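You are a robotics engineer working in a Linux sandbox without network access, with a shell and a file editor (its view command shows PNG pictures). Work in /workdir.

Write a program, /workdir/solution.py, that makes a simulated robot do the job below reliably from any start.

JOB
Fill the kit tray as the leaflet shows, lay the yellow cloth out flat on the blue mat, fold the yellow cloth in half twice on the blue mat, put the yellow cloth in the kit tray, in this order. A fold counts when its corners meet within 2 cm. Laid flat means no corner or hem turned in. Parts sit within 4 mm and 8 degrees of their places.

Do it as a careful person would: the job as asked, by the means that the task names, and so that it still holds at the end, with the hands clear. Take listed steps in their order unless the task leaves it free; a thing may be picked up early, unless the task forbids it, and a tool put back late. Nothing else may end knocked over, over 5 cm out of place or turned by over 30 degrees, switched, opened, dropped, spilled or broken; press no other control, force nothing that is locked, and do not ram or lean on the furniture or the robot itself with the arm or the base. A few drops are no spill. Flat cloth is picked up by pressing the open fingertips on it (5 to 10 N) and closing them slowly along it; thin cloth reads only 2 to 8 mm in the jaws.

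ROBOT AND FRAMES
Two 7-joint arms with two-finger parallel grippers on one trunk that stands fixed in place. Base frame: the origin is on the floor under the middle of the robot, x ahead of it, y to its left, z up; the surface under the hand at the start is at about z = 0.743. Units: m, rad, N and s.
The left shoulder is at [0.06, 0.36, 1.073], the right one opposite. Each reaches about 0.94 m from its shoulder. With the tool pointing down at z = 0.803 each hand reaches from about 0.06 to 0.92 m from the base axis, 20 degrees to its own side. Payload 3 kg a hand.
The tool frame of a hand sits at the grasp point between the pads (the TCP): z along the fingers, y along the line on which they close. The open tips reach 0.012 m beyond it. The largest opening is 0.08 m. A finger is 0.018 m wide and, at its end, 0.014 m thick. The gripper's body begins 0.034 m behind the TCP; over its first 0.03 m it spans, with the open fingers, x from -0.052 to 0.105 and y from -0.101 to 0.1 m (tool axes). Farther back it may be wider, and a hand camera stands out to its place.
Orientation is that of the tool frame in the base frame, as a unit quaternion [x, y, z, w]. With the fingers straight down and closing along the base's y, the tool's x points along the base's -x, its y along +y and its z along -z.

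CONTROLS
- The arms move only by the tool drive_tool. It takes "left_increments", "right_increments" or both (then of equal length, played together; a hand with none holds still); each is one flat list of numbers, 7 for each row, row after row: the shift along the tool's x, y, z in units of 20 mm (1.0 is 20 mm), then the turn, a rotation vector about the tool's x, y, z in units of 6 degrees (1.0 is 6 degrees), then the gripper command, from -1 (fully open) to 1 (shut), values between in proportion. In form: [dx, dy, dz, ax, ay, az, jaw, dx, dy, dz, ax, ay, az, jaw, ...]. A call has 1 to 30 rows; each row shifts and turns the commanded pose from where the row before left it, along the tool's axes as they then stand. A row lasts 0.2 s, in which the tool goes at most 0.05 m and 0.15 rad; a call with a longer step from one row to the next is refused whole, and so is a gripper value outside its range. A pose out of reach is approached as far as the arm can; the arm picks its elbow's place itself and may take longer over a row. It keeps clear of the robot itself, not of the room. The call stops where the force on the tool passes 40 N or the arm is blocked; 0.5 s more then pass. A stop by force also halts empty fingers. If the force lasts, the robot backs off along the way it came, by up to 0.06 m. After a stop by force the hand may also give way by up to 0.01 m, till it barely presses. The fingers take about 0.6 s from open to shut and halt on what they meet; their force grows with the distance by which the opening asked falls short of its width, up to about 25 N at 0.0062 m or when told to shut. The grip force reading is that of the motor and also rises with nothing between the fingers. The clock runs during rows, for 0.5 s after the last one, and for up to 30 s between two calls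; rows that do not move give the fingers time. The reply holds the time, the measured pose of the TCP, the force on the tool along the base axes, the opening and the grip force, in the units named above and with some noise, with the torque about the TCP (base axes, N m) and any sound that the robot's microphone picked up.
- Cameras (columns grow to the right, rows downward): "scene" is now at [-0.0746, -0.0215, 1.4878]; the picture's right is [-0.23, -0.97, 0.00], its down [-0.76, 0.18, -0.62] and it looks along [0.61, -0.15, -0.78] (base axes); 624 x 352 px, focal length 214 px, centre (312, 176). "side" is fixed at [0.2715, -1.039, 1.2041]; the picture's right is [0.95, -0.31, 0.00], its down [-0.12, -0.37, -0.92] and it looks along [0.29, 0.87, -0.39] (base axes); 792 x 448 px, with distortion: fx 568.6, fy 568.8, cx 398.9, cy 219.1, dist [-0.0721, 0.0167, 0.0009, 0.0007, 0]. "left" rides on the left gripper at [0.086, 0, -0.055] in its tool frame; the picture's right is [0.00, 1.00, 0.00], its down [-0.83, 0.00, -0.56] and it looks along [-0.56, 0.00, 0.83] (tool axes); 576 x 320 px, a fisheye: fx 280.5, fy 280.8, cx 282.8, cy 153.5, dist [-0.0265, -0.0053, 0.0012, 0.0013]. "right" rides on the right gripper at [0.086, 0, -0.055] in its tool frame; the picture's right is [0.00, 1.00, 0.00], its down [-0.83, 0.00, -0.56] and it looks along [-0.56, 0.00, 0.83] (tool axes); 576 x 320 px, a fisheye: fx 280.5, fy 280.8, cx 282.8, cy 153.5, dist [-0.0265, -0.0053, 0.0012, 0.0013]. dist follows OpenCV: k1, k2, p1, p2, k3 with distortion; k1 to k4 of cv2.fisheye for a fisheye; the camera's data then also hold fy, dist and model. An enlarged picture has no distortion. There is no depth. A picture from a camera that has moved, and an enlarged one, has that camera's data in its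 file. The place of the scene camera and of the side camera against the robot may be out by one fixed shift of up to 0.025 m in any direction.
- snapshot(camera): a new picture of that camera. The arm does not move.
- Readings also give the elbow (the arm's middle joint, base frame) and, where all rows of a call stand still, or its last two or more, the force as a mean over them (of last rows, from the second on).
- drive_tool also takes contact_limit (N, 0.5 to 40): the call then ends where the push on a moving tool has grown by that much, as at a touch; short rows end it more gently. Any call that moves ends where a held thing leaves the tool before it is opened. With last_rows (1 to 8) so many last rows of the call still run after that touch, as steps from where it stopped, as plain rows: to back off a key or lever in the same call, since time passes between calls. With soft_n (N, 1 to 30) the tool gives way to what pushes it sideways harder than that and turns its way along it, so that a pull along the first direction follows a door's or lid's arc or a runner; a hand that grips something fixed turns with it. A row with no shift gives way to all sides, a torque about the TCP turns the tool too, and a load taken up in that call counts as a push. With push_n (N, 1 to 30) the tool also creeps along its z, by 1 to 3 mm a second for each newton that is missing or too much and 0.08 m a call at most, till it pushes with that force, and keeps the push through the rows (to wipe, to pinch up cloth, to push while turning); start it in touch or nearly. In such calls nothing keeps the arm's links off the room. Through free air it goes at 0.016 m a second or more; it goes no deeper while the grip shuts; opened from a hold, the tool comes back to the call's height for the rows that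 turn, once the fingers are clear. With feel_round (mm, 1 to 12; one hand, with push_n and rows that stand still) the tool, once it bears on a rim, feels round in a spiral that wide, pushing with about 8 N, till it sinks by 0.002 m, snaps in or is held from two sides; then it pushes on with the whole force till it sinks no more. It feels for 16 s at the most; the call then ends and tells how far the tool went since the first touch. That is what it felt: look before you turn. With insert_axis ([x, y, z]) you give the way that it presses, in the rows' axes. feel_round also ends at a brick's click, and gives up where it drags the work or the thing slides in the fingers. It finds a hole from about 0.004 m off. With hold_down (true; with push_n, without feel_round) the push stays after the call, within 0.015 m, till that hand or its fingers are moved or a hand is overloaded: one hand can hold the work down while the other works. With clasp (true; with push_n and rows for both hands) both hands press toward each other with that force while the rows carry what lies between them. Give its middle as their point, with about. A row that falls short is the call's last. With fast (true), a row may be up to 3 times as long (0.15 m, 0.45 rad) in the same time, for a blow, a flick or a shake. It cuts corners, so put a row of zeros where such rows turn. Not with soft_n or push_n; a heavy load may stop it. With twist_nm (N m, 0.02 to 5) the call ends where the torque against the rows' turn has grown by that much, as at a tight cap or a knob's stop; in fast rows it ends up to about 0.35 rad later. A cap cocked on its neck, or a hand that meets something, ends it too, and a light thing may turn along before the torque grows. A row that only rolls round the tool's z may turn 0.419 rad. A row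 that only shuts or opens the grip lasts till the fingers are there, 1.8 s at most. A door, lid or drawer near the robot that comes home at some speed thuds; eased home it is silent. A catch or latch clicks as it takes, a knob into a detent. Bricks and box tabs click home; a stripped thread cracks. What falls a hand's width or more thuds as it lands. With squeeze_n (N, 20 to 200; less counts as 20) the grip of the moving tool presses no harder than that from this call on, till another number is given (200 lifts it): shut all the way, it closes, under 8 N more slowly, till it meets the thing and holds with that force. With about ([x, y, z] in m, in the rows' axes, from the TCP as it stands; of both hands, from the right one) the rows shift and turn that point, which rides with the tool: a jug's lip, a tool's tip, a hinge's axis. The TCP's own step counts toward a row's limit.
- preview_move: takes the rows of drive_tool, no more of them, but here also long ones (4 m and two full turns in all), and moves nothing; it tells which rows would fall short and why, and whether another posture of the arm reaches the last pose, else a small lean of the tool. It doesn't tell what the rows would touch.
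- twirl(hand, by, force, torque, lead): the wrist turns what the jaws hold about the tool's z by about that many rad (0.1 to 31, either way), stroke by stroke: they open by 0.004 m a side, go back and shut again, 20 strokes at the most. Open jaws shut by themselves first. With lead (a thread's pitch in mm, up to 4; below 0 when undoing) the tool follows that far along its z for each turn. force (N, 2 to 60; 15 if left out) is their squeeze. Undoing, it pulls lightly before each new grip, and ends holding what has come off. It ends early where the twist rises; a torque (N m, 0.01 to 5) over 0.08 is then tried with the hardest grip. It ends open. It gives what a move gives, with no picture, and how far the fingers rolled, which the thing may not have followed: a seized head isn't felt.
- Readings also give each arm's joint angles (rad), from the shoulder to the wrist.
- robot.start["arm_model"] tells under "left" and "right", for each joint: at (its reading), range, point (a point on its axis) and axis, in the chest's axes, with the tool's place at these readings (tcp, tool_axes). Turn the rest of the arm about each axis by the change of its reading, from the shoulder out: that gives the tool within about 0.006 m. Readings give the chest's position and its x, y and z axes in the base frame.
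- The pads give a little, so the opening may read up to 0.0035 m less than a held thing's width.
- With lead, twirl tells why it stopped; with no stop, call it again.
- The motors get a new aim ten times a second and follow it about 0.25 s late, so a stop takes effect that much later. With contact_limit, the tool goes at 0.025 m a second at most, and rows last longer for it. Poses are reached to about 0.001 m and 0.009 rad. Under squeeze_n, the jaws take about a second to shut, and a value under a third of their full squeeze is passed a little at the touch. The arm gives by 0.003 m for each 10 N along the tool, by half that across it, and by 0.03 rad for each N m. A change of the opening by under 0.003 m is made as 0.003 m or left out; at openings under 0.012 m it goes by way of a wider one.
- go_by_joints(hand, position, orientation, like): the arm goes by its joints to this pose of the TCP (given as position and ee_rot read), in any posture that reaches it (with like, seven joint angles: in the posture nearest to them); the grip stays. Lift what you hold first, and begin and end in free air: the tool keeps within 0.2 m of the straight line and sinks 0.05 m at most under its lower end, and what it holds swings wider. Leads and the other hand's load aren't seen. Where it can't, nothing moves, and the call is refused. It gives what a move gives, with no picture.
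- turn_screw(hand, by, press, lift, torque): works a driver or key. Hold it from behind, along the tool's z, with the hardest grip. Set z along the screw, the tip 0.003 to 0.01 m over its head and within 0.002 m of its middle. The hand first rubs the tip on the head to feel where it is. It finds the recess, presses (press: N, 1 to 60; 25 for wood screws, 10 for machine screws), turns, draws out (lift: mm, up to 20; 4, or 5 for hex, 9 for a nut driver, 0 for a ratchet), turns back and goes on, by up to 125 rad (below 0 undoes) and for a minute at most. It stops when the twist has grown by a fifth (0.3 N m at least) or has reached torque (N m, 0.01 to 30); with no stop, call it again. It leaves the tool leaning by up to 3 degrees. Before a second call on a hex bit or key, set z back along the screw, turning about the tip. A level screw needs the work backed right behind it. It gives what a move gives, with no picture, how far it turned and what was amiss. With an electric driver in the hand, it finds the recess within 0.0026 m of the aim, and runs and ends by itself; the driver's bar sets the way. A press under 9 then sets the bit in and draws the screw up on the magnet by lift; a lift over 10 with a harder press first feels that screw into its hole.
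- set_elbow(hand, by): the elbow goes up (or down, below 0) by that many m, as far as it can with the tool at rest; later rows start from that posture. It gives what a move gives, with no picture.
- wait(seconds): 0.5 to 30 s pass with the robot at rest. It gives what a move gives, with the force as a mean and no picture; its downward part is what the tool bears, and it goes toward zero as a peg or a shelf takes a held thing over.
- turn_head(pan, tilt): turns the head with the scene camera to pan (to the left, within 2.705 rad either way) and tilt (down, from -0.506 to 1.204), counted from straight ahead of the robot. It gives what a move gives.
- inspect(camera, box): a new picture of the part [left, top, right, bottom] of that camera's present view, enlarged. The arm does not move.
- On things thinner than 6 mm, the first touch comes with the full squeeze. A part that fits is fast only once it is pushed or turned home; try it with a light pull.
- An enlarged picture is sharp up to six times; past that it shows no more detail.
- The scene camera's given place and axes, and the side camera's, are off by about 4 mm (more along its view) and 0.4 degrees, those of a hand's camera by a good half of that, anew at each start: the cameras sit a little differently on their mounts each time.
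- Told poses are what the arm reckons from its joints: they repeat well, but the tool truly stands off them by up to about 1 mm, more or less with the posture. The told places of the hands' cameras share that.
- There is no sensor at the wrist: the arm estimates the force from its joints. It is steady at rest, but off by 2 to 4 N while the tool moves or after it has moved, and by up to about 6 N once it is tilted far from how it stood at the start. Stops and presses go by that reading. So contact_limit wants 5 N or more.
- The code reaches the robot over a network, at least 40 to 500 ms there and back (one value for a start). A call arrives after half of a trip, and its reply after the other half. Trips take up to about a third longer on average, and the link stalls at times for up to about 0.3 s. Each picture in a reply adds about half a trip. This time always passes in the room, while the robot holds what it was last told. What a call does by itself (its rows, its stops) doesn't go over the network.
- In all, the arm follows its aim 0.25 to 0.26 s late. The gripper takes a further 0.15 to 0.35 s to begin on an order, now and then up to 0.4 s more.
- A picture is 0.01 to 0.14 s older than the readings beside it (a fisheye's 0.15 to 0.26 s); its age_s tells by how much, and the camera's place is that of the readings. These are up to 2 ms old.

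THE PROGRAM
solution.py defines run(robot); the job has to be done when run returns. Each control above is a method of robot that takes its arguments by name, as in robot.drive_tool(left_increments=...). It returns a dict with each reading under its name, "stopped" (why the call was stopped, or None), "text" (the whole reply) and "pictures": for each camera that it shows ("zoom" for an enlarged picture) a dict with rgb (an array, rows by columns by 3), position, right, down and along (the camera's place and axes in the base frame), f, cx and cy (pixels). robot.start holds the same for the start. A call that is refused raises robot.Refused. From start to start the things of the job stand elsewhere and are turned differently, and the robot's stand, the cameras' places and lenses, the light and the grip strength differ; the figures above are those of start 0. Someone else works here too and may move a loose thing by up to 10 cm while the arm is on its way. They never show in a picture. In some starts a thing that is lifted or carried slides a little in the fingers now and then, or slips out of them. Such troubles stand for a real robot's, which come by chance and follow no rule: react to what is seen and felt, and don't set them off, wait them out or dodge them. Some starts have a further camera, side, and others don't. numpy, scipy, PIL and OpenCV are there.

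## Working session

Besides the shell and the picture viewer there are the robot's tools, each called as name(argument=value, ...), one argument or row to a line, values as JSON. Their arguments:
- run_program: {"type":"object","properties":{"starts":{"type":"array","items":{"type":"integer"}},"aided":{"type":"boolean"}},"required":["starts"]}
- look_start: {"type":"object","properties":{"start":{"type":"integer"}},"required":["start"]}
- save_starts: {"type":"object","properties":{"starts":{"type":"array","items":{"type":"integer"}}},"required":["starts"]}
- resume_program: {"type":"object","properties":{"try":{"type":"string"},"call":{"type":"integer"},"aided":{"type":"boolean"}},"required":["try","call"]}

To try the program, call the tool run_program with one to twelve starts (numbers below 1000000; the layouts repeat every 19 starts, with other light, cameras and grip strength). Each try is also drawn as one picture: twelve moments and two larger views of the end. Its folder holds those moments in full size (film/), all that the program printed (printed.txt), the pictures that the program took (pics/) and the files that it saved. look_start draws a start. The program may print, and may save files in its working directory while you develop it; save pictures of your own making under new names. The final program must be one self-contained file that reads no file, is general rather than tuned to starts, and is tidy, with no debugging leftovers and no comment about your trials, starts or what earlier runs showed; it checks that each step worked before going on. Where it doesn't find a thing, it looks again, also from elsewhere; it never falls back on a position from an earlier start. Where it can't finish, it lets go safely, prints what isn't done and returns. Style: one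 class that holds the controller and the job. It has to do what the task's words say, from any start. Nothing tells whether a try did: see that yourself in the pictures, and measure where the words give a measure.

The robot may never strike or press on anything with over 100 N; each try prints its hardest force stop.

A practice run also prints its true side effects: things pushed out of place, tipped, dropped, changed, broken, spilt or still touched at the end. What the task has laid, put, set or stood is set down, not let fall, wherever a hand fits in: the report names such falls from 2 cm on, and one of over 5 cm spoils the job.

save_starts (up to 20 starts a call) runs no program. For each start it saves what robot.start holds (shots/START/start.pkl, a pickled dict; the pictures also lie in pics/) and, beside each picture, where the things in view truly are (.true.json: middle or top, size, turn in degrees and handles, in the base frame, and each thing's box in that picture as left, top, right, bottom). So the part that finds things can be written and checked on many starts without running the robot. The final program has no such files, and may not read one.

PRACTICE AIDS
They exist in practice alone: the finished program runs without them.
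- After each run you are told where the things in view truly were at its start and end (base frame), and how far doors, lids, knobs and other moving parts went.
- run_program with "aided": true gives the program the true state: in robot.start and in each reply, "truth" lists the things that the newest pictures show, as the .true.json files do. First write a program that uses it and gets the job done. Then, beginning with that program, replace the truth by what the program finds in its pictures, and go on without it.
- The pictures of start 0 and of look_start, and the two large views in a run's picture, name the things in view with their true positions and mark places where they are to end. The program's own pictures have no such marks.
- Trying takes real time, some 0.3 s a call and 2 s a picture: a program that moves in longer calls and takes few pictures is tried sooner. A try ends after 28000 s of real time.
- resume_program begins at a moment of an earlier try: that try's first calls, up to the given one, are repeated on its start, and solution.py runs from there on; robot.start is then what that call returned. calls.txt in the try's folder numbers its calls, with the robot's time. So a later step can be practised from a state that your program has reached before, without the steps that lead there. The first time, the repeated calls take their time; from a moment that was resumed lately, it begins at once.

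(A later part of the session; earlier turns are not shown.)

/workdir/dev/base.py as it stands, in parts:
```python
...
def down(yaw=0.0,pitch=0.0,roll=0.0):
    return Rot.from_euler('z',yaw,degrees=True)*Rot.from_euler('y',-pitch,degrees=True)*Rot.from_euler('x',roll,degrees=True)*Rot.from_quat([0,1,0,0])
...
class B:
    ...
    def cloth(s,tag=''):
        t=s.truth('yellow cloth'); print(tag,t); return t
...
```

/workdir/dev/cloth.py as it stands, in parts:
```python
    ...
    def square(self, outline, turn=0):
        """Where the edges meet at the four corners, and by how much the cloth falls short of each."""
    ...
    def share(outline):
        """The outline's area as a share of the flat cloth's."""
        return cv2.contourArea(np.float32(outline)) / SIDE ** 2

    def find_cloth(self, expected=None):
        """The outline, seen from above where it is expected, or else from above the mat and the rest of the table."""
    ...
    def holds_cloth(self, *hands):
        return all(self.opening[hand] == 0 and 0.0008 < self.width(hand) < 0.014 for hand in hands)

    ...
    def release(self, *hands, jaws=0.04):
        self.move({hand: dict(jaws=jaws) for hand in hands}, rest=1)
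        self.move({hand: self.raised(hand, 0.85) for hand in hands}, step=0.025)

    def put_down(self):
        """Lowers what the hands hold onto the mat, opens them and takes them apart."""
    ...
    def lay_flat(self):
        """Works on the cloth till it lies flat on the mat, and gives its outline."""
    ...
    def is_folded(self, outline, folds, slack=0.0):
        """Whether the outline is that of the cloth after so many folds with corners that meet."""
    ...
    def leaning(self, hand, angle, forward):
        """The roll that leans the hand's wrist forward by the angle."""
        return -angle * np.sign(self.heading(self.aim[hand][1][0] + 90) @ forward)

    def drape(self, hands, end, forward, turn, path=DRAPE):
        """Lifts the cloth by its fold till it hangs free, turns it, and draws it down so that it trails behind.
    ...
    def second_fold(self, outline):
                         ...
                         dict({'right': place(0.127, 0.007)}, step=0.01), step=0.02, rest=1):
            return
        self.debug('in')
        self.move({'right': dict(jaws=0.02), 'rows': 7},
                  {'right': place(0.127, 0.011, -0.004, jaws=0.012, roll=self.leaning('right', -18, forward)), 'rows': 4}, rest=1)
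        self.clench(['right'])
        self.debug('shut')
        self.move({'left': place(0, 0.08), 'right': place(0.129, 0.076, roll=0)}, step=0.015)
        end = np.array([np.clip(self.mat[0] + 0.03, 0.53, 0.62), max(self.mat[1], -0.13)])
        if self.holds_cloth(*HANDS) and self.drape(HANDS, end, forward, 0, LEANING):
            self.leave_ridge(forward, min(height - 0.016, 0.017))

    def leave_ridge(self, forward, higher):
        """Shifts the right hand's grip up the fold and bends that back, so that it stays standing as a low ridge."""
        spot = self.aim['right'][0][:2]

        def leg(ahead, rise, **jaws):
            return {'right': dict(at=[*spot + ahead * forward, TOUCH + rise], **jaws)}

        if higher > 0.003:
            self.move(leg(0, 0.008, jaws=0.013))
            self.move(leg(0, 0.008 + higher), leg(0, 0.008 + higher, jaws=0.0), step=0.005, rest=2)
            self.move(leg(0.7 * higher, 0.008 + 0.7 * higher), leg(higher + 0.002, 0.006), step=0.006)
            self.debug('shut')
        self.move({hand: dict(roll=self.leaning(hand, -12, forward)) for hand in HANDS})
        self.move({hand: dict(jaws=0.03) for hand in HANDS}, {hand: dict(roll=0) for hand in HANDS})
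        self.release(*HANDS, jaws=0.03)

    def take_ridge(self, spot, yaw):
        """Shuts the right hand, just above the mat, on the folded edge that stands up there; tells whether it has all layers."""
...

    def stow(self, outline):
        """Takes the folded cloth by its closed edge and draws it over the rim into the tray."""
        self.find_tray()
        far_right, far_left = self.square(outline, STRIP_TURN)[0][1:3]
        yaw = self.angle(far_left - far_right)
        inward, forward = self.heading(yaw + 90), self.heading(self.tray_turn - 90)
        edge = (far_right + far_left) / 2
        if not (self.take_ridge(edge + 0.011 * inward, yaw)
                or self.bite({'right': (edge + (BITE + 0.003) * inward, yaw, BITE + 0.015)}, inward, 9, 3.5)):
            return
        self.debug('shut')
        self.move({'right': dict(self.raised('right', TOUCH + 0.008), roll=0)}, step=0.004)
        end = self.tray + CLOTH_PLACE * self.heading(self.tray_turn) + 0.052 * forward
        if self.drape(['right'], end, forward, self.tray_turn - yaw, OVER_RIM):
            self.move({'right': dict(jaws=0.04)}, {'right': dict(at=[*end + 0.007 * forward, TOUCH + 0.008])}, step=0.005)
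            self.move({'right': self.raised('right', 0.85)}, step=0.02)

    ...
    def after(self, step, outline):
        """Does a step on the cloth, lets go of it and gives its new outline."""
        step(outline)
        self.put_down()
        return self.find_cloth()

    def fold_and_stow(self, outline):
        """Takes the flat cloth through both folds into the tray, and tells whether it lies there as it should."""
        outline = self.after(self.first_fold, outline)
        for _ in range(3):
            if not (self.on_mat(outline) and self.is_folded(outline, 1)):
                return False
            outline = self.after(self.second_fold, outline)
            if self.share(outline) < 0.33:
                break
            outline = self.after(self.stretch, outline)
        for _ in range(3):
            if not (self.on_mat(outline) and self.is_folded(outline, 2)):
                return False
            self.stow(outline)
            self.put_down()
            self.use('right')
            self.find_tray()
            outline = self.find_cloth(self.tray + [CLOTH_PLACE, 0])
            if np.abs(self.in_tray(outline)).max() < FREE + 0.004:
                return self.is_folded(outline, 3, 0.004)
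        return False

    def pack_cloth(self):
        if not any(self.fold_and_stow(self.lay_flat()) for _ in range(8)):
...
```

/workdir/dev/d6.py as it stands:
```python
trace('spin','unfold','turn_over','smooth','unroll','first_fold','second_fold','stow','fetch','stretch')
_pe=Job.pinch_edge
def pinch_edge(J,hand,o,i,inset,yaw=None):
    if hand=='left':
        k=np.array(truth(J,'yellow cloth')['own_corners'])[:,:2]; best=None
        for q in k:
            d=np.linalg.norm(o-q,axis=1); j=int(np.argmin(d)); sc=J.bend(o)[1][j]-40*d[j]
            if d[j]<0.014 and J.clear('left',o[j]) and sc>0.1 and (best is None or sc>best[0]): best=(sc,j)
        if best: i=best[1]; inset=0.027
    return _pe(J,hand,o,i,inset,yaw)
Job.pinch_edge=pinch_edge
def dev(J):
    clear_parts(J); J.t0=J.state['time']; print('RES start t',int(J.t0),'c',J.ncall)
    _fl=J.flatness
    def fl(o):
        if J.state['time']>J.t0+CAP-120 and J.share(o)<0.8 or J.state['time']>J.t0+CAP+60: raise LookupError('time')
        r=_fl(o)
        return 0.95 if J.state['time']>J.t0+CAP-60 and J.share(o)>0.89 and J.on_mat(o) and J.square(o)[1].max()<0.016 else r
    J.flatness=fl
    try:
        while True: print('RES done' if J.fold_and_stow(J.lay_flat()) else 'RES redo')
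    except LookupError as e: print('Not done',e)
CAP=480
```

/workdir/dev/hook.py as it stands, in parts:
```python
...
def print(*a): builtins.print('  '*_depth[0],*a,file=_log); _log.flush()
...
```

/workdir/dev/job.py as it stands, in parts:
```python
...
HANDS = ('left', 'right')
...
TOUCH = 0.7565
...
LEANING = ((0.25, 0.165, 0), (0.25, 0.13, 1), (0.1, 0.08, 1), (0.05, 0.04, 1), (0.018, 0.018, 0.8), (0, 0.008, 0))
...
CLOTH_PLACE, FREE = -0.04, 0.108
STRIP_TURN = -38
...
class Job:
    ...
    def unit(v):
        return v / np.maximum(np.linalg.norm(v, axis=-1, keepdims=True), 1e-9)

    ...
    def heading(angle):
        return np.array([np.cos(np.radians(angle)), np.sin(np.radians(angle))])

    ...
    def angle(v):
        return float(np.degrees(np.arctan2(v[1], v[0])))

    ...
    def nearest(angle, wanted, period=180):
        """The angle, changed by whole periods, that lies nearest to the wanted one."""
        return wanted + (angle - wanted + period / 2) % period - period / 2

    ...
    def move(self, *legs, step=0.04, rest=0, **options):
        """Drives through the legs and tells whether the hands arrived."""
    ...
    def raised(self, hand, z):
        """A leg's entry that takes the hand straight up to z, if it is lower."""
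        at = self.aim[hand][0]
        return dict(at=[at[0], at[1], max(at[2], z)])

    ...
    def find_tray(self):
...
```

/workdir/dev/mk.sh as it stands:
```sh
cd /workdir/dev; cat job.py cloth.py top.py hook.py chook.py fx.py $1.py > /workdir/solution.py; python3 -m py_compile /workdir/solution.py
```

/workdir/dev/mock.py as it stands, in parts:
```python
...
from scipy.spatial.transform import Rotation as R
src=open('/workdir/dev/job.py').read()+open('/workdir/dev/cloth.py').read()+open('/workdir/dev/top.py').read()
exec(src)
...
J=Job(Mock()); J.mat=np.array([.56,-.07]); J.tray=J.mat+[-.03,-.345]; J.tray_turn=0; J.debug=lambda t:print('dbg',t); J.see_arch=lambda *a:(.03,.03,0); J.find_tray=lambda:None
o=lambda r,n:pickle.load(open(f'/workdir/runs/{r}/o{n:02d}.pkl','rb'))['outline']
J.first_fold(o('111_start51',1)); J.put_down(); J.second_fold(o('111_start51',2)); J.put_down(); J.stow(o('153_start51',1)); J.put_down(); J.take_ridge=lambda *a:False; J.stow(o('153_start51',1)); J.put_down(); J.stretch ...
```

View /workdir/dev/m.png

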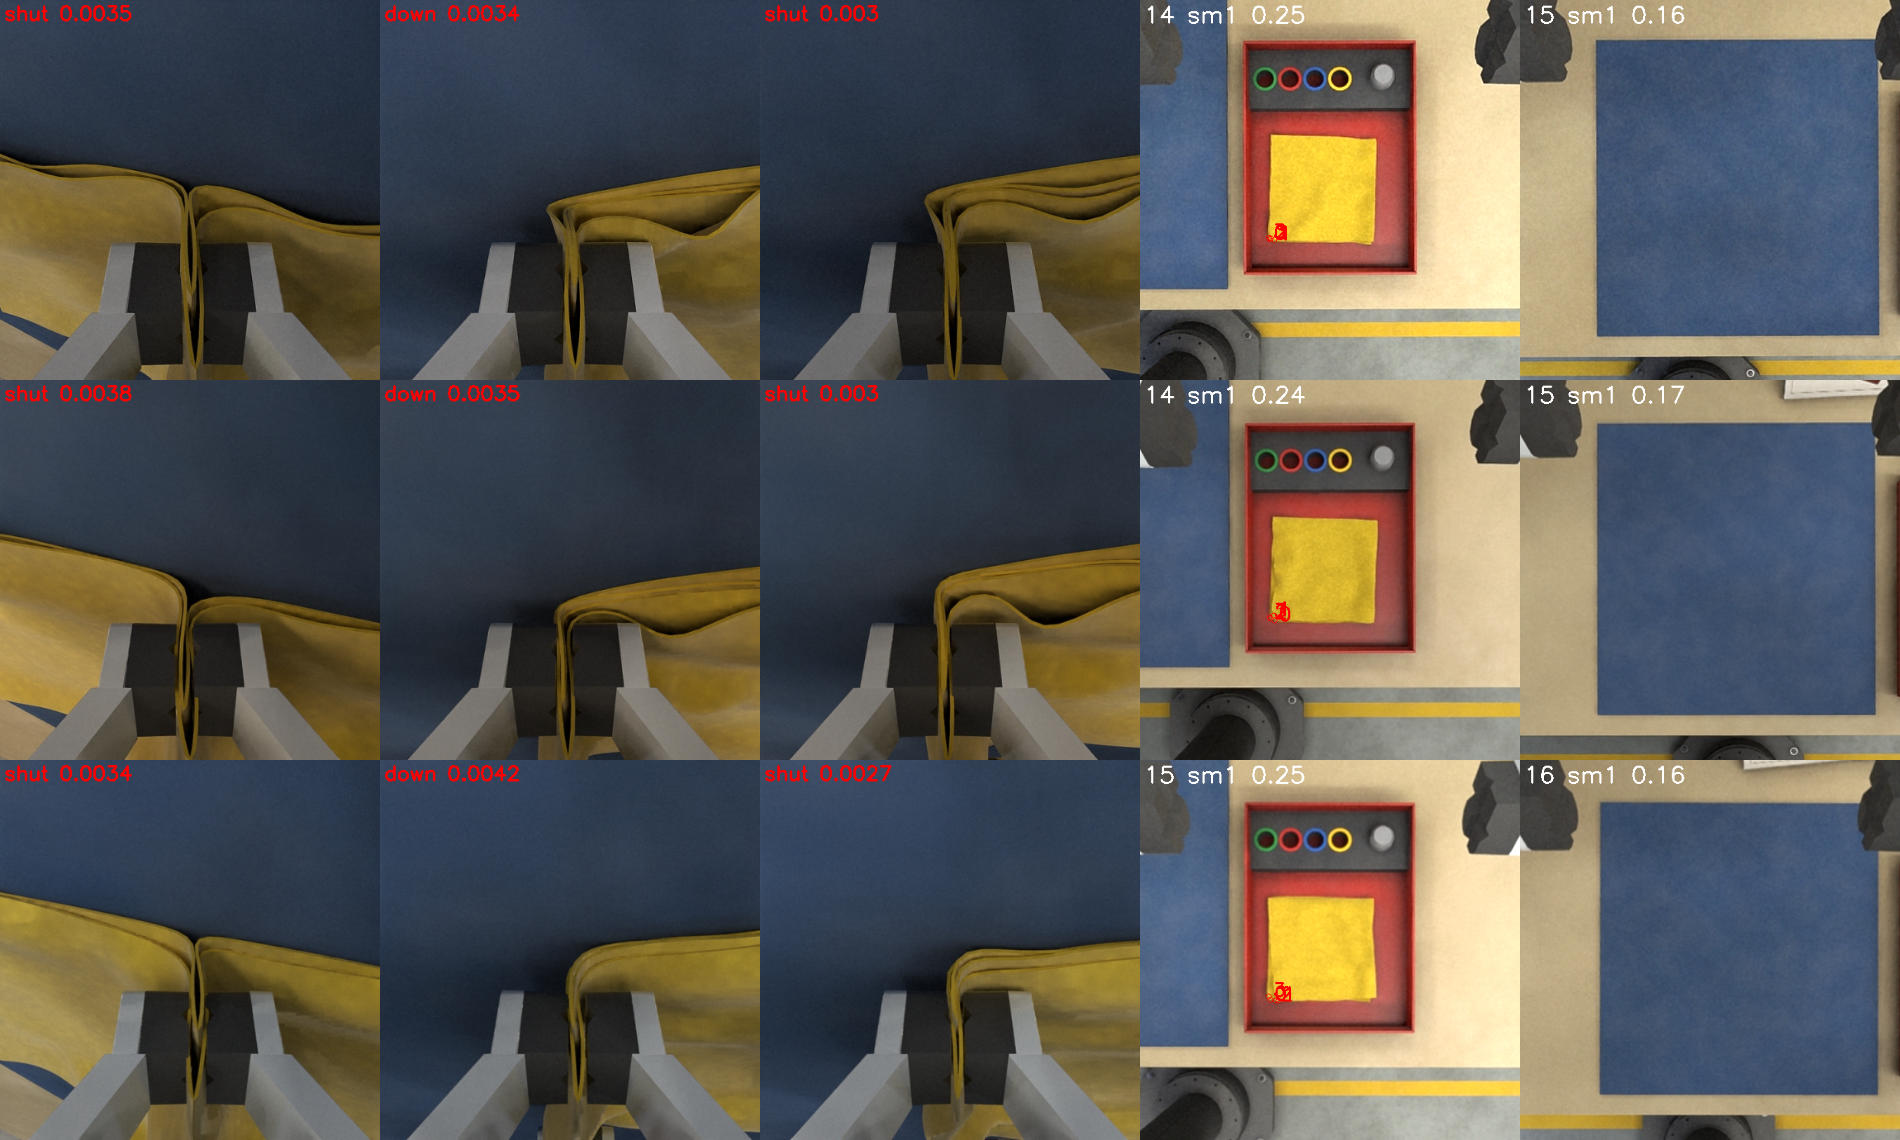

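```bash
cd /workdir; cp dev/cloth.py dev/cloth_old14.py; python3 - <<'E'
p='dev/cloth.py'; s=open(p).read()
def rep(a,b):
    global s
    assert s.count(a)==1,(a,s.count(a)); s=s.replace(a,b)
rep('''        end = np.array([np.clip(self.mat[0] + 0.03, 0.53, 0.62), max(self.mat[1], -0.13)])
        if self.holds_cloth(*HANDS) and self.drape(HANDS, end, forward, 0, LEANING):
            self.leave_ridge(forward, min(height - 0.016, 0.017))

    def leave_ridge(self, forward, higher):
        """Shifts the right hand's grip up the fold and bends that back, so that it stays standing as a low ridge."""
        spot = self.aim['right'][0][:2]
''','''        if self.holds_cloth(*HANDS):
            self.lay_packet(HANDS, forward, min(height - 0.016, 0.017))

    def lay_packet(self, hands, forward, higher=0.0):
        """Lays the twice folded cloth on the mat and leaves its fold standing as a low ridge, to be taken again.

        Where the fold is too tall for that, the right hand first shifts its grip higher by so much.
        """
        end = np.array([np.clip(self.mat[0] + 0.03, 0.53, 0.62), max(self.mat[1], -0.13)])
        if not self.drape(hands, end, forward, 0, LEANING):
            return
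        spot = self.aim['right'][0][:2]
''')
rep('''        self.move({hand: dict(roll=self.leaning(hand, -12, forward)) for hand in HANDS})
        self.move({hand: dict(jaws=0.03) for hand in HANDS}, {hand: dict(roll=0) for hand in HANDS})
        self.release(*HANDS, jaws=0.03)
''','''        self.move({hand: dict(roll=self.leaning(hand, -12, forward)) for hand in hands})
        self.move({hand: dict(jaws=0.03) for hand in hands}, {hand: dict(roll=0) for hand in hands})
        self.release(*hands, jaws=0.03)
''')
rep('''    def stow(self, outline):
        """Takes the folded cloth by its closed edge and draws it over the rim into the tray."""
        self.find_tray()
        far_right, far_left = self.square(outline, STRIP_TURN)[0][1:3]
        yaw = self.angle(far_left - far_right)
        inward, forward = self.heading(yaw + 90), self.heading(self.tray_turn - 90)
        edge = (far_right + far_left) / 2
''','''    def last_fold(self, outline):
        """The middle of the second fold and its direction."""
        far_right, far_left = self.square(outline, STRIP_TURN)[0][1:3]
        return (far_right + far_left) / 2, self.angle(far_left - far_right)

    def settle(self, outline):
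        """Lets the folded cloth hang by the middle of its fold, so that its layers slide level, and lays it down again."""
        edge, yaw = self.last_fold(outline)
        if self.take_ridge(edge + 0.011 * self.heading(yaw + 90), yaw):
            self.lay_packet(['right'], self.heading(yaw - 90))

    def pat(self, outline, turn=STRIP_TURN):
        """Strokes the loose corners of the folded cloth flat and presses them down."""
        points = self.square(outline, turn)[0]
        out = self.unit(points[0] - points[2])
        yaw = self.nearest(self.angle(out) + 90, 20)

        def leg(inside, rise):
            return {'right': dict(at=[*points[0] - inside * out, TOUCH + rise], yaw=yaw, pitch=0, roll=0, jaws=0.0)}

        if self.move(leg(0.06, 0.12), leg(0.06, 0.04), dict(leg(0.055, 0.009), step=0.012), dict(leg(0.022, 0.006), step=0.006), step=0.05):
            self.move({'right': {}, 'rows': 8}, push_n=10)
        self.move({'right': self.raised('right', 0.85)}, step=0.02)

    def stow(self, outline):
        """Takes the folded cloth by its closed edge and draws it over the rim into the tray."""
        self.find_tray()
        edge, yaw = self.last_fold(outline)
        inward, forward = self.heading(yaw + 90), self.heading(self.tray_turn - 90)
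''')
rep('''            if self.share(outline) < 0.33:
                break
''','''            if self.share(outline) < 0.3:
                self.is_folded(outline, 2)
                outline = self.after(self.settle, outline)
                self.is_folded(outline, 2)
                outline = self.after(self.pat, outline)
                break
''')
rep('''                return self.is_folded(outline, 3, 0.004)
''','''                self.is_folded(outline, 3, 0.004)
                self.pat(outline, self.tray_turn - 90)
                return self.is_folded(self.find_cloth(self.tray + [CLOTH_PLACE, 0]), 3, 0.004)
''')
open(p,'w').write(s)
p='dev/mock.py'; s=open(p).read()
s=s.replace("J.stow(o('153_start51',1)); J.put_down(); J.take","J.settle(o('153_start51',1)); J.pat(o('153_start51',1)); J.stow(o('153_start51',1)); J.put_down(); J.take"); open(p,'w').write(s)
p='dev/d6.py'; s=open(p).read()
s=s.replace("'fetch','stretch')","'fetch','stretch','settle','pat')")
s=s.replace("while True: print('RES done' if J.fold_and_stow(J.lay_flat()) else 'RES redo')","while not J.fold_and_stow(J.lay_flat()): print('RES redo')").replace("CAP=480","CAP=440"); open(p,'w').write(s)
E
grep -n "EASY_YAW =" dev/job.py; python3 dev/mock.py | tail -3; sh dev/mk.sh d6
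```

```text
8:EASY_YAW = {'left': -65, 'right': 50}
Traceback (most recent call last):
  File "/workdir/dev/mock.py", line 27, in <module>
    J=Job(Mock()); J.mat=np.array([.56,-.07]); J.tray=J.mat+[-.03,-.345]; J.tray_turn=0; J.debug=lambda t:print('dbg',t); J.see_arch=lambda *a:(.03,.03,0); J.find_tray=lambda:None
  File "<string>", line 59, in __init__
TypeError: Job.settle() takes 2 positional arguments but 3 were given
```

```bash
cd /workdir; sed -i 's/def settle(self, outline)/def level(self, outline)/; s/self.after(self.settle/self.after(self.level/' dev/cloth.py; sed -i 's/J.settle(o/J.level(o/' dev/mock.py; sed -i "s/'settle'/'level'/" dev/d6.py; cat dev/job.py dev/cloth.py dev/top.py | grep -oE "def \w+" | sort | uniq -d; python3 dev/mock.py | tail -3; sh dev/mk.sh d6
```

```text
def leg
DBG lean 25
dbg down
ok 144.49999999999997
```

run_program(
  starts=[113,114,115,116,117,118,119,121,122,123,124,125],
  aided=true,
)

```text
start 113: the program ran to its end; ended at 578 s after 244 calls; force stops 0; side effects: none; picture: runs/157_start113/film.png
truly, at the start (base frame, m): green service fuse middle [0.559, 0.381, 0.765], turned 142.0 degrees; red service fuse middle [0.501, 0.335, 0.765], turned -7.0 degrees; blue service fuse middle [0.427, 0.221, 0.765], turned 41.0 degrees; yellow service fuse middle [0.606, 0.239, 0.765], turned 105.0 degrees; purple tape roll middle [0.495, 0.274, 0.749], turned -87.0 degrees; yellow cloth middle [0.728, 0.315, 0.757], its own corners [[0.724, 0.417, 0.741], [0.691, 0.339, 0.741], [0.689, 0.187, 0.741], [0.652, 0.281, 0.749]], 24% lying open; blue mat top [0.61, -0.02, 0.743], turned -90.0 degrees; kit tray top [0.54, -0.365, 0.744], turned -90.0 degrees; kit tray middle [0.58, -0.365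, 0.76], turned -90.0 degrees
truly, at the end (base frame, m): green service fuse middle [0.61, 0.661, 0.765], turned 49.0 degrees; red service fuse middle [0.551, 0.661, 0.765], turned -96.0 degrees; blue service fuse middle [0.49, 0.662, 0.765], turned -28.0 degrees; yellow service fuse middle [0.429, 0.661, 0.765], turned 26.0 degrees; purple tape roll middle [0.677, 0.661, 0.749], turned -166.0 degrees; yellow cloth middle [0.561, 0.033, 0.754], its own corners [[0.489, 0.006, 0.749], [0.486, 0.007, 0.747], [0.558, 0.02, 0.744], [0.552, 0.112, 0.75]], 24% lying open; blue mat top [0.61, -0.02, 0.743], turned -90.0 degrees; kit tray top [0.54, -0.365, 0.744], turned -90.0 degrees

start 114: the program ran to its end; ended at 580 s after 201 calls; force stops 0; side effects: none; picture: runs/157_start114/film.png
truly, at the start (base frame, m): green service fuse middle [0.41, 0.199, 0.765], turned 63.0 degrees; red service fuse middle [0.522, 0.177, 0.765], turned 118.0 degrees; blue service fuse middle [0.424, 0.317, 0.765], turned -141.0 degrees; yellow service fuse middle [0.505, 0.12, 0.765], turned -28.0 degrees; purple tape roll middle [0.525, 0.256, 0.749], turned 45.0 degrees; yellow cloth middle [0.716, 0.13, 0.76], its own corners [[0.717, 0.244, 0.742], [0.683, 0.173, 0.741], [0.669, -0.004, 0.744], [0.754, 0.129, 0.755]], 22% lying open; blue mat top [0.61, -0.12, 0.743], turned -90.0 degrees; kit tray top [0.54, -0.465, 0.744], turned -90.0 degrees
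truly, at the end (base frame, m): green service fuse middle [0.612, 0.56, 0.765], turned -4.0 degrees; red service fuse middle [0.552, 0.561, 0.765], turned 46.0 degrees; blue service fuse middle [0.493, 0.558, 0.765], turned 132.0 degrees; yellow service fuse middle [0.433, 0.561, 0.765], turned -47.0 degrees; purple tape roll middle [0.681, 0.563, 0.749], turned -33.0 degrees; yellow cloth middle [0.601, -0.127, 0.746], its own corners [[0.492, -0.153, 0.768], [0.468, -0.265, 0.744], [0.759, -0.225, 0.744], [0.731, -0.036, 0.757]], 71% lying open; blue mat top [0.61, -0.12, 0.743], turned -90.0 degrees; kit tray top [0.54, -0.465, 0.744], turned -90.0 degrees

start 115: the program ran to its end; ended at 542 s after 218 calls; force stops 0; side effects: none; picture: runs/157_start115/film.png
truly, at the start (base frame, m): green service fuse middle [0.555, 0.367, 0.765], turned 113.0 degrees; red service fuse middle [0.491, 0.33, 0.765], turned 100.0 degrees; blue service fuse middle [0.611, 0.164, 0.765], turned -81.0 degrees; yellow service fuse middle [0.492, 0.249, 0.765], turned -9.0 degrees; purple tape roll middle [0.579, 0.275, 0.749], turned 74.0 degrees; yellow cloth middle [0.803, 0.257, 0.758], its own corners [[0.84, 0.346, 0.741], [0.787, 0.278, 0.741], [0.7, 0.189, 0.741], [0.892, 0.2, 0.742]], 26% lying open; blue mat top [0.66, -0.07, 0.743], turned -90.0 degrees; kit tray top [0.59, -0.415, 0.744], turned -90.0 degrees; kit tray middle [0.63, -0.415, 0.76], turned -90.0 degrees
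truly, at the end (base frame, m): green service fuse middle [0.67, 0.613, 0.765], turned 22.0 degrees; red service fuse middle [0.607, 0.613, 0.765], turned 15.0 degrees; blue service fuse middle [0.542, 0.615, 0.765], turned -151.0 degrees; yellow service fuse middle [0.487, 0.615, 0.765], turned -67.0 degrees; purple tape roll middle [0.736, 0.615, 0.749], turned -7.0 degrees; yellow cloth middle [0.586, -0.401, 0.747], its own corners [[0.521, -0.331, 0.749], [0.521, -0.331, 0.745], [0.521, -0.326, 0.745], [0.523, -0.326, 0.746]], 25% lying open; blue mat top [0.66, -0.07, 0.743], turned -90.0 degrees; kit tray top [0.59, -0.415, 0.744], turned -90.0 degrees; kit tray middle [0.63, -0.415, 0.76], turned -90.0 degrees

start 116: the program ran to its end; ended at 682 s after 284 calls; force stops 0; side effects: none; picture: runs/157_start116/film.png
truly, at the start (base frame, m): green service fuse middle [0.355, 0.205, 0.765], turned 42.0 degrees; red service fuse middle [0.437, 0.375, 0.765], turned 46.0 degrees; blue service fuse middle [0.3, 0.24, 0.765], turned -159.0 degrees; yellow service fuse middle [0.319, 0.287, 0.765], turned 104.0 degrees; purple tape roll middle [0.479, 0.29, 0.749], turned -55.0 degrees; yellow cloth middle [0.579, 0.257, 0.757], its own corners [[0.622, 0.357, 0.741], [0.572, 0.292, 0.74], [0.484, 0.179, 0.744], [0.62, 0.238, 0.743]], 20% lying open; blue mat top [0.51, -0.02, 0.743], turned -90.0 degrees; kit tray top [0.44, -0.365, 0.744], turned -90.0 degrees; kit tray middle [0.48, -0.365, 0.76], turned -90.0 degrees
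truly, at the end (base frame, m): green service fuse middle [0.53, 0.66, 0.765], turned -20.0 degrees; red service fuse middle [0.474, 0.66, 0.765], turned -45.0 degrees; blue service fuse middle [0.3, 0.24, 0.765], turned -159.0 degrees; yellow service fuse middle [0.36, 0.659, 0.765], turned -30.0 degrees; purple tape roll middle [0.603, 0.66, 0.749], turned -136.0 degrees; yellow cloth middle [0.493, 0.008, 0.748], its own corners [[0.39, -0.007, 0.744], [0.429, -0.034, 0.757], [0.403, 0.003, 0.745], [0.393, -0.001, 0.746]], 27% lying open; blue mat top [0.51, -0.02, 0.743], turned -90.0 degrees; kit tray top [0.44, -0.365, 0.744], turned -90.0 degrees

start 117: the program ran to its end; ended at 658 s after 281 calls; force stops 0; side effects: none; picture: runs/157_start117/film.png
truly, at the start (base frame, m): green service fuse middle [0.536, 0.388, 0.765], turned -107.0 degrees; red service fuse middle [0.542, 0.439, 0.765], turned 121.0 degrees; blue service fuse middle [0.452, 0.457, 0.765], turned 46.0 degrees; yellow service fuse middle [0.427, 0.223, 0.765], turned 49.0 degrees; purple tape roll middle [0.519, 0.29, 0.749], turned 51.0 degrees; yellow cloth middle [0.706, 0.253, 0.758], its own corners [[0.742, 0.346, 0.741], [0.7, 0.27, 0.741], [0.62, 0.17, 0.744], [0.647, 0.289, 0.741]], 24% lying open; blue mat top [0.61, -0.02, 0.743], turned -90.0 degrees; kit tray top [0.54, -0.365, 0.744], turned -90.0 degrees
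truly, at the end (base frame, m): green service fuse middle [0.615, 0.657, 0.765], turned 163.0 degrees; red service fuse middle [0.552, 0.656, 0.765], turned -28.0 degrees; blue service fuse middle [0.448, 0.466, 0.751], turned -28.0 degrees; yellow service fuse middle [0.441, 0.658, 0.765], turned -20.0 degrees; purple tape roll middle [0.681, 0.657, 0.749], turned -31.0 degrees; yellow cloth middle [0.564, 0.03, 0.754], its own corners [[0.483, -0.009, 0.752], [0.533, 0.034, 0.745], [0.566, 0.084, 0.743], [0.507, 0.125, 0.749]], 25% lying open; blue mat top [0.61, -0.02, 0.743], turned -90.0 degrees; kit tray top [0.54, -0.365, 0.744], turned -90.0 degrees

start 118: the program ran to its end; ended at 675 s after 305 calls; force stops 0; side effects: none; picture: runs/157_start118/film.png
truly, at the start (base frame, m): green service fuse middle [0.476, 0.241, 0.765], turned 13.0 degrees; red service fuse middle [0.479, 0.124, 0.765], turned -175.0 degrees; blue service fuse middle [0.371, 0.134, 0.765], turned -141.0 degrees; yellow service fuse middle [0.616, 0.153, 0.765], turned -145.0 degrees; purple tape roll middle [0.58, 0.245, 0.749], turned 30.0 degrees; yellow cloth middle [0.765, 0.214, 0.761], its own corners [[0.796, 0.308, 0.741], [0.751, 0.226, 0.741], [0.685, 0.103, 0.741], [0.701, 0.255, 0.741]], 24% lying open; blue mat top [0.61, -0.12, 0.743], turned -90.0 degrees; kit tray top [0.54, -0.465, 0.744], turned -90.0 degrees; kit tray middle [0.58, -0.465, 0.76], turned -90.0 degrees; service kit leaflet middle [1.009, -0.265, 0.873], turned -77.0 degrees
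truly, at the end (base frame, m): green service fuse middle [0.609, 0.561, 0.765], turned -62.0 degrees; red service fuse middle [0.511, 0.306, 0.765], turned 170.0 degrees; blue service fuse middle [0.498, 0.561, 0.765], turned 165.0 degrees; yellow service fuse middle [0.429, 0.561, 0.765], turned 133.0 degrees; purple tape roll middle [0.679, 0.562, 0.749], turned -47.0 degrees; yellow cloth middle [0.537, -0.452, 0.747], its own corners [[0.467, -0.38, 0.75], [0.472, -0.378, 0.749], [0.472, -0.38, 0.759], [0.473, -0.383, 0.747]], 26% lying open; blue mat top [0.61, -0.12, 0.743], turned -90.0 degrees; kit tray top [0.54, -0.465, 0.744], turned -90.0 degrees; kit tray middle [0.58, -0.465, 0.76], turned -90.0 degrees

start 119: the program ran to its end; ended at 573 s after 230 calls; force stops 1, the hardest at 40 N; side effects: none; picture: runs/157_start119/film.png
truly, at the start (base frame, m): green service fuse middle [0.502, 0.121, 0.765], turned 100.0 degrees; red service fuse middle [0.552, 0.155, 0.765], turned 126.0 degrees; blue service fuse middle [0.434, 0.272, 0.765], turned -96.0 degrees; yellow service fuse middle [0.504, 0.21, 0.765], turned 155.0 degrees; purple tape roll middle [0.55, 0.381, 0.749], turned 166.0 degrees; yellow cloth middle [0.738, 0.197, 0.761], its own corners [[0.778, 0.286, 0.741], [0.749, 0.202, 0.741], [0.67, 0.084, 0.743], [0.657, 0.203, 0.742]], 22% lying open; blue mat top [0.61, -0.12, 0.743], turned -90.0 degrees; kit tray top [0.54, -0.465, 0.744], turned -90.0 degrees; kit tray middle [0.58, -0.465, 0.76], turned -90.0 degrees
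truly, at the end (base frame, m): green service fuse middle [0.609, 0.561, 0.765], turned 39.0 degrees; red service fuse middle [0.551, 0.563, 0.765], turned 41.0 degrees; blue service fuse middle [0.491, 0.562, 0.765], turned -173.0 degrees; yellow service fuse middle [0.431, 0.56, 0.765], turned 82.0 degrees; purple tape roll middle [0.529, 0.443, 0.749], turned 169.0 degrees; yellow cloth middle [0.588, -0.122, 0.744], its own corners [[0.734, 0.024, 0.751], [0.731, -0.267, 0.757], [0.444, -0.27, 0.746], [0.466, -0.004, 0.745]], 98% lying open; blue mat top [0.61, -0.12, 0.743], turned -90.0 degrees; kit tray top [0.54, -0.465, 0.744], turned -90.0 degrees

start 121: the program ran to its end; ended at 747 s after 284 calls; force stops 0; side effects: none; picture: runs/157_start121/film.png
truly, at the start (base frame, m): green service fuse middle [0.37, 0.237, 0.765], turned 173.0 degrees; red service fuse middle [0.402, 0.105, 0.765], turned 164.0 degrees; blue service fuse middle [0.452, 0.141, 0.765], turned -154.0 degrees; yellow service fuse middle [0.472, 0.047, 0.765], turned -91.0 degrees; purple tape roll middle [0.557, 0.17, 0.749], turned -172.0 degrees; yellow cloth middle [0.681, 0.111, 0.759], its own corners [[0.714, 0.197, 0.741], [0.679, 0.109, 0.74], [0.588, 0.018, 0.744], [0.622, 0.169, 0.742]], 25% lying open; blue mat top [0.56, -0.17, 0.743], turned -90.0 degrees; kit tray top [0.49, -0.515, 0.744], turned -90.0 degrees; kit tray middle [0.53, -0.515, 0.76], turned -90.0 degrees; service kit leaflet middle [0.968, -0.365, 0.873], turned -96.0 degrees
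truly, at the end (base frame, m): green service fuse middle [0.547, 0.451, 0.751], turned 135.0 degrees; red service fuse middle [0.508, 0.51, 0.765], turned 110.0 degrees; blue service fuse middle [0.442, 0.51, 0.765], turned 113.0 degrees; yellow service fuse middle [0.381, 0.509, 0.765], turned -142.0 degrees; purple tape roll middle [0.625, 0.494, 0.749], turned 122.0 degrees; yellow cloth middle [0.485, -0.507, 0.748], its own corners [[0.415, -0.433, 0.746], [0.417, -0.446, 0.746], [0.415, -0.434, 0.745], [0.413, -0.453, 0.753]], 27% lying open; blue mat top [0.56, -0.17, 0.743], turned -90.0 degrees; kit tray top [0.49, -0.515, 0.744], turned -90.0 degrees; kit tray middle [0.53, -0.515, 0.76], turned -90.0 degrees

start 122: the program ran to its end; ended at 485 s after 203 calls; force stops 0; side effects: none; picture: runs/157_start122/film.png
truly, at the start (base frame, m): green service fuse middle [0.429, 0.2, 0.765], turned -178.0 degrees; red service fuse middle [0.506, 0.205, 0.765], turned 51.0 degrees; blue service fuse middle [0.575, 0.168, 0.765], turned -175.0 degrees; yellow service fuse middle [0.635, 0.261, 0.765], turned 157.0 degrees; purple tape roll middle [0.47, 0.314, 0.749], turned 4.0 degrees; yellow cloth middle [0.723, 0.226, 0.756], its own corners [[0.746, 0.329, 0.741], [0.72, 0.239, 0.74], [0.667, 0.092, 0.741], [0.643, 0.248, 0.76]], 26% lying open; blue mat top [0.61, -0.12, 0.743], turned -90.0 degrees; kit tray top [0.54, -0.465, 0.744], turned -90.0 degrees; kit tray middle [0.58, -0.465, 0.76], turned -90.0 degrees
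truly, at the end (base frame, m): green service fuse middle [0.615, 0.559, 0.765], turned 114.0 degrees; red service fuse middle [0.558, 0.558, 0.765], turned -16.0 degrees; blue service fuse middle [0.497, 0.559, 0.765], turned 114.0 degrees; yellow service fuse middle [0.434, 0.56, 0.765], turned 76.0 degrees; purple tape roll middle [0.685, 0.558, 0.749], turned -80.0 degrees; yellow cloth middle [0.642, -0.113, 0.748], its own corners [[0.721, 0.009, 0.744], [0.742, -0.193, 0.75], [0.504, -0.267, 0.747], [0.549, -0.018, 0.754]], 77% lying open; blue mat top [0.61, -0.12, 0.743], turned -90.0 degrees; kit tray top [0.54, -0.465, 0.744], turned -90.0 degrees

start 123: the program ran to its end; ended at 443 s after 184 calls; force stops 0; side effects: none; picture: runs/157_start123/film.png
truly, at the start (base frame, m): green service fuse middle [0.479, 0.261, 0.765], turned -166.0 degrees; red service fuse middle [0.541, 0.485, 0.765], turned -65.0 degrees; blue service fuse middle [0.476, 0.374, 0.765], turned -56.0 degrees; yellow service fuse middle [0.426, 0.331, 0.765], turned 90.0 degrees; purple tape roll middle [0.379, 0.45, 0.749], turned 112.0 degrees; yellow cloth middle [0.679, 0.313, 0.76], its own corners [[0.693, 0.427, 0.741], [0.664, 0.343, 0.741], [0.627, 0.194, 0.744], [0.613, 0.242, 0.741]], 22% lying open; blue mat top [0.56, 0.03, 0.743], turned -90.0 degrees; kit tray top [0.49, -0.315, 0.744], turned -90.0 degrees; kit tray middle [0.53, -0.315, 0.76], turned -90.0 degrees
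truly, at the end (base frame, m): green service fuse middle [0.56, 0.712, 0.765], turned 118.0 degrees; red service fuse middle [0.499, 0.712, 0.765], turned -166.0 degrees; blue service fuse middle [0.437, 0.712, 0.765], turned -147.0 degrees; yellow service fuse middle [0.378, 0.712, 0.765], turned 15.0 degrees; purple tape roll middle [0.627, 0.713, 0.749], turned 7.0 degrees; yellow cloth middle [0.544, 0.071, 0.748], its own corners [[0.437, 0.065, 0.745], [0.453, 0.042, 0.747], [0.461, 0.032, 0.744], [0.521, 0.086, 0.744]], 28% lying open; blue mat top [0.56, 0.03, 0.743], turned -90.0 degrees; kit tray top [0.49, -0.315, 0.744], turned -90.0 degrees

start 124: the program ran to its end; ended at 479 s after 217 calls; force stops 0; side effects: none; picture: runs/157_start124/film.png
truly, at the start (base frame, m): green service fuse middle [0.42, 0.114, 0.765], turned -169.0 degrees; red service fuse middle [0.494, 0.118, 0.765], turned -69.0 degrees; blue service fuse middle [0.361, 0.104, 0.765], turned -143.0 degrees; yellow service fuse middle [0.509, 0.245, 0.765], turned 9.0 degrees; purple tape roll middle [0.554, 0.319, 0.749], turned -132.0 degrees; yellow cloth middle [0.698, 0.122, 0.76], its own corners [[0.746, 0.229, 0.741], [0.689, 0.155, 0.741], [0.588, 0.029, 0.744], [0.737, 0.144, 0.788]], 23% lying open; blue mat top [0.56, -0.17, 0.743], turned -90.0 degrees; kit tray top [0.49, -0.515, 0.744], turned -90.0 degrees; kit tray middle [0.53, -0.515, 0.76], turned -90.0 degrees; service kit leaflet middle [0.963, -0.367, 0.873], turned -102.0 degrees
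truly, at the end (base frame, m): green service fuse middle [0.557, 0.513, 0.765], turned 135.0 degrees; red service fuse middle [0.499, 0.51, 0.765], turned -148.0 degrees; blue service fuse middle [0.437, 0.512, 0.765], turned 160.0 degrees; yellow service fuse middle [0.379, 0.509, 0.765], turned -68.0 degrees; purple tape roll middle [0.627, 0.511, 0.749], turned 143.0 degrees; yellow cloth middle [0.486, -0.523, 0.749], its own corners [[0.41, -0.454, 0.745], [0.412, -0.456, 0.745], [0.426, -0.464, 0.761], [0.429, -0.449, 0.745]], 26% lying open; blue mat top [0.56, -0.17, 0.743], turned -90.0 degrees; kit tray top [0.49, -0.515, 0.744], turned -90.0 degrees; kit tray middle [0.53, -0.515, 0.76], turned -90.0 degrees

start 125: the program ran to its end; ended at 546 s after 228 calls; force stops 1, the hardest at 40 N; side effects: none; picture: runs/157_start125/film.png
truly, at the start (base frame, m): green service fuse middle [0.496, 0.135, 0.765], turned 11.0 degrees; red service fuse middle [0.49, 0.221, 0.765], turned 76.0 degrees; blue service fuse middle [0.354, 0.121, 0.765], turned 103.0 degrees; yellow service fuse middle [0.403, 0.11, 0.765], turned -31.0 degrees; purple tape roll middle [0.518, 0.352, 0.749], turned 127.0 degrees; yellow cloth middle [0.636, 0.165, 0.758], its own corners [[0.682, 0.262, 0.741], [0.64, 0.187, 0.741], [0.57, 0.045, 0.744], [0.554, 0.148, 0.741]], 22% lying open; blue mat top [0.56, -0.12, 0.743], turned -90.0 degrees; kit tray top [0.49, -0.465, 0.744], turned -90.0 degrees; kit tray middle [0.53, -0.465, 0.76], turned -90.0 degrees; service kit leaflet middle [0.881, -0.418, 0.873], turned -93.0 degrees
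truly, at the end (base frame, m): green service fuse middle [0.56, 0.564, 0.765], turned -51.0 degrees; red service fuse middle [0.501, 0.561, 0.765], turned 18.0 degrees; blue service fuse middle [0.441, 0.563, 0.765], turned 49.0 degrees; yellow service fuse middle [0.381, 0.562, 0.765], turned -85.0 degrees; purple tape roll middle [0.633, 0.565, 0.749], turned 38.0 degrees; yellow cloth middle [0.488, -0.452, 0.747], its own corners [[0.421, -0.376, 0.746], [0.422, -0.382, 0.745], [0.421, -0.386, 0.761], [0.425, -0.377, 0.747]], 26% lying open; blue mat top [0.56, -0.12, 0.743], turned -90.0 degrees; kit tray top [0.49, -0.465, 0.744], turned -90.0 degrees; kit tray middle [0.53, -0.465, 0.76], turned -90.0 degrees
```

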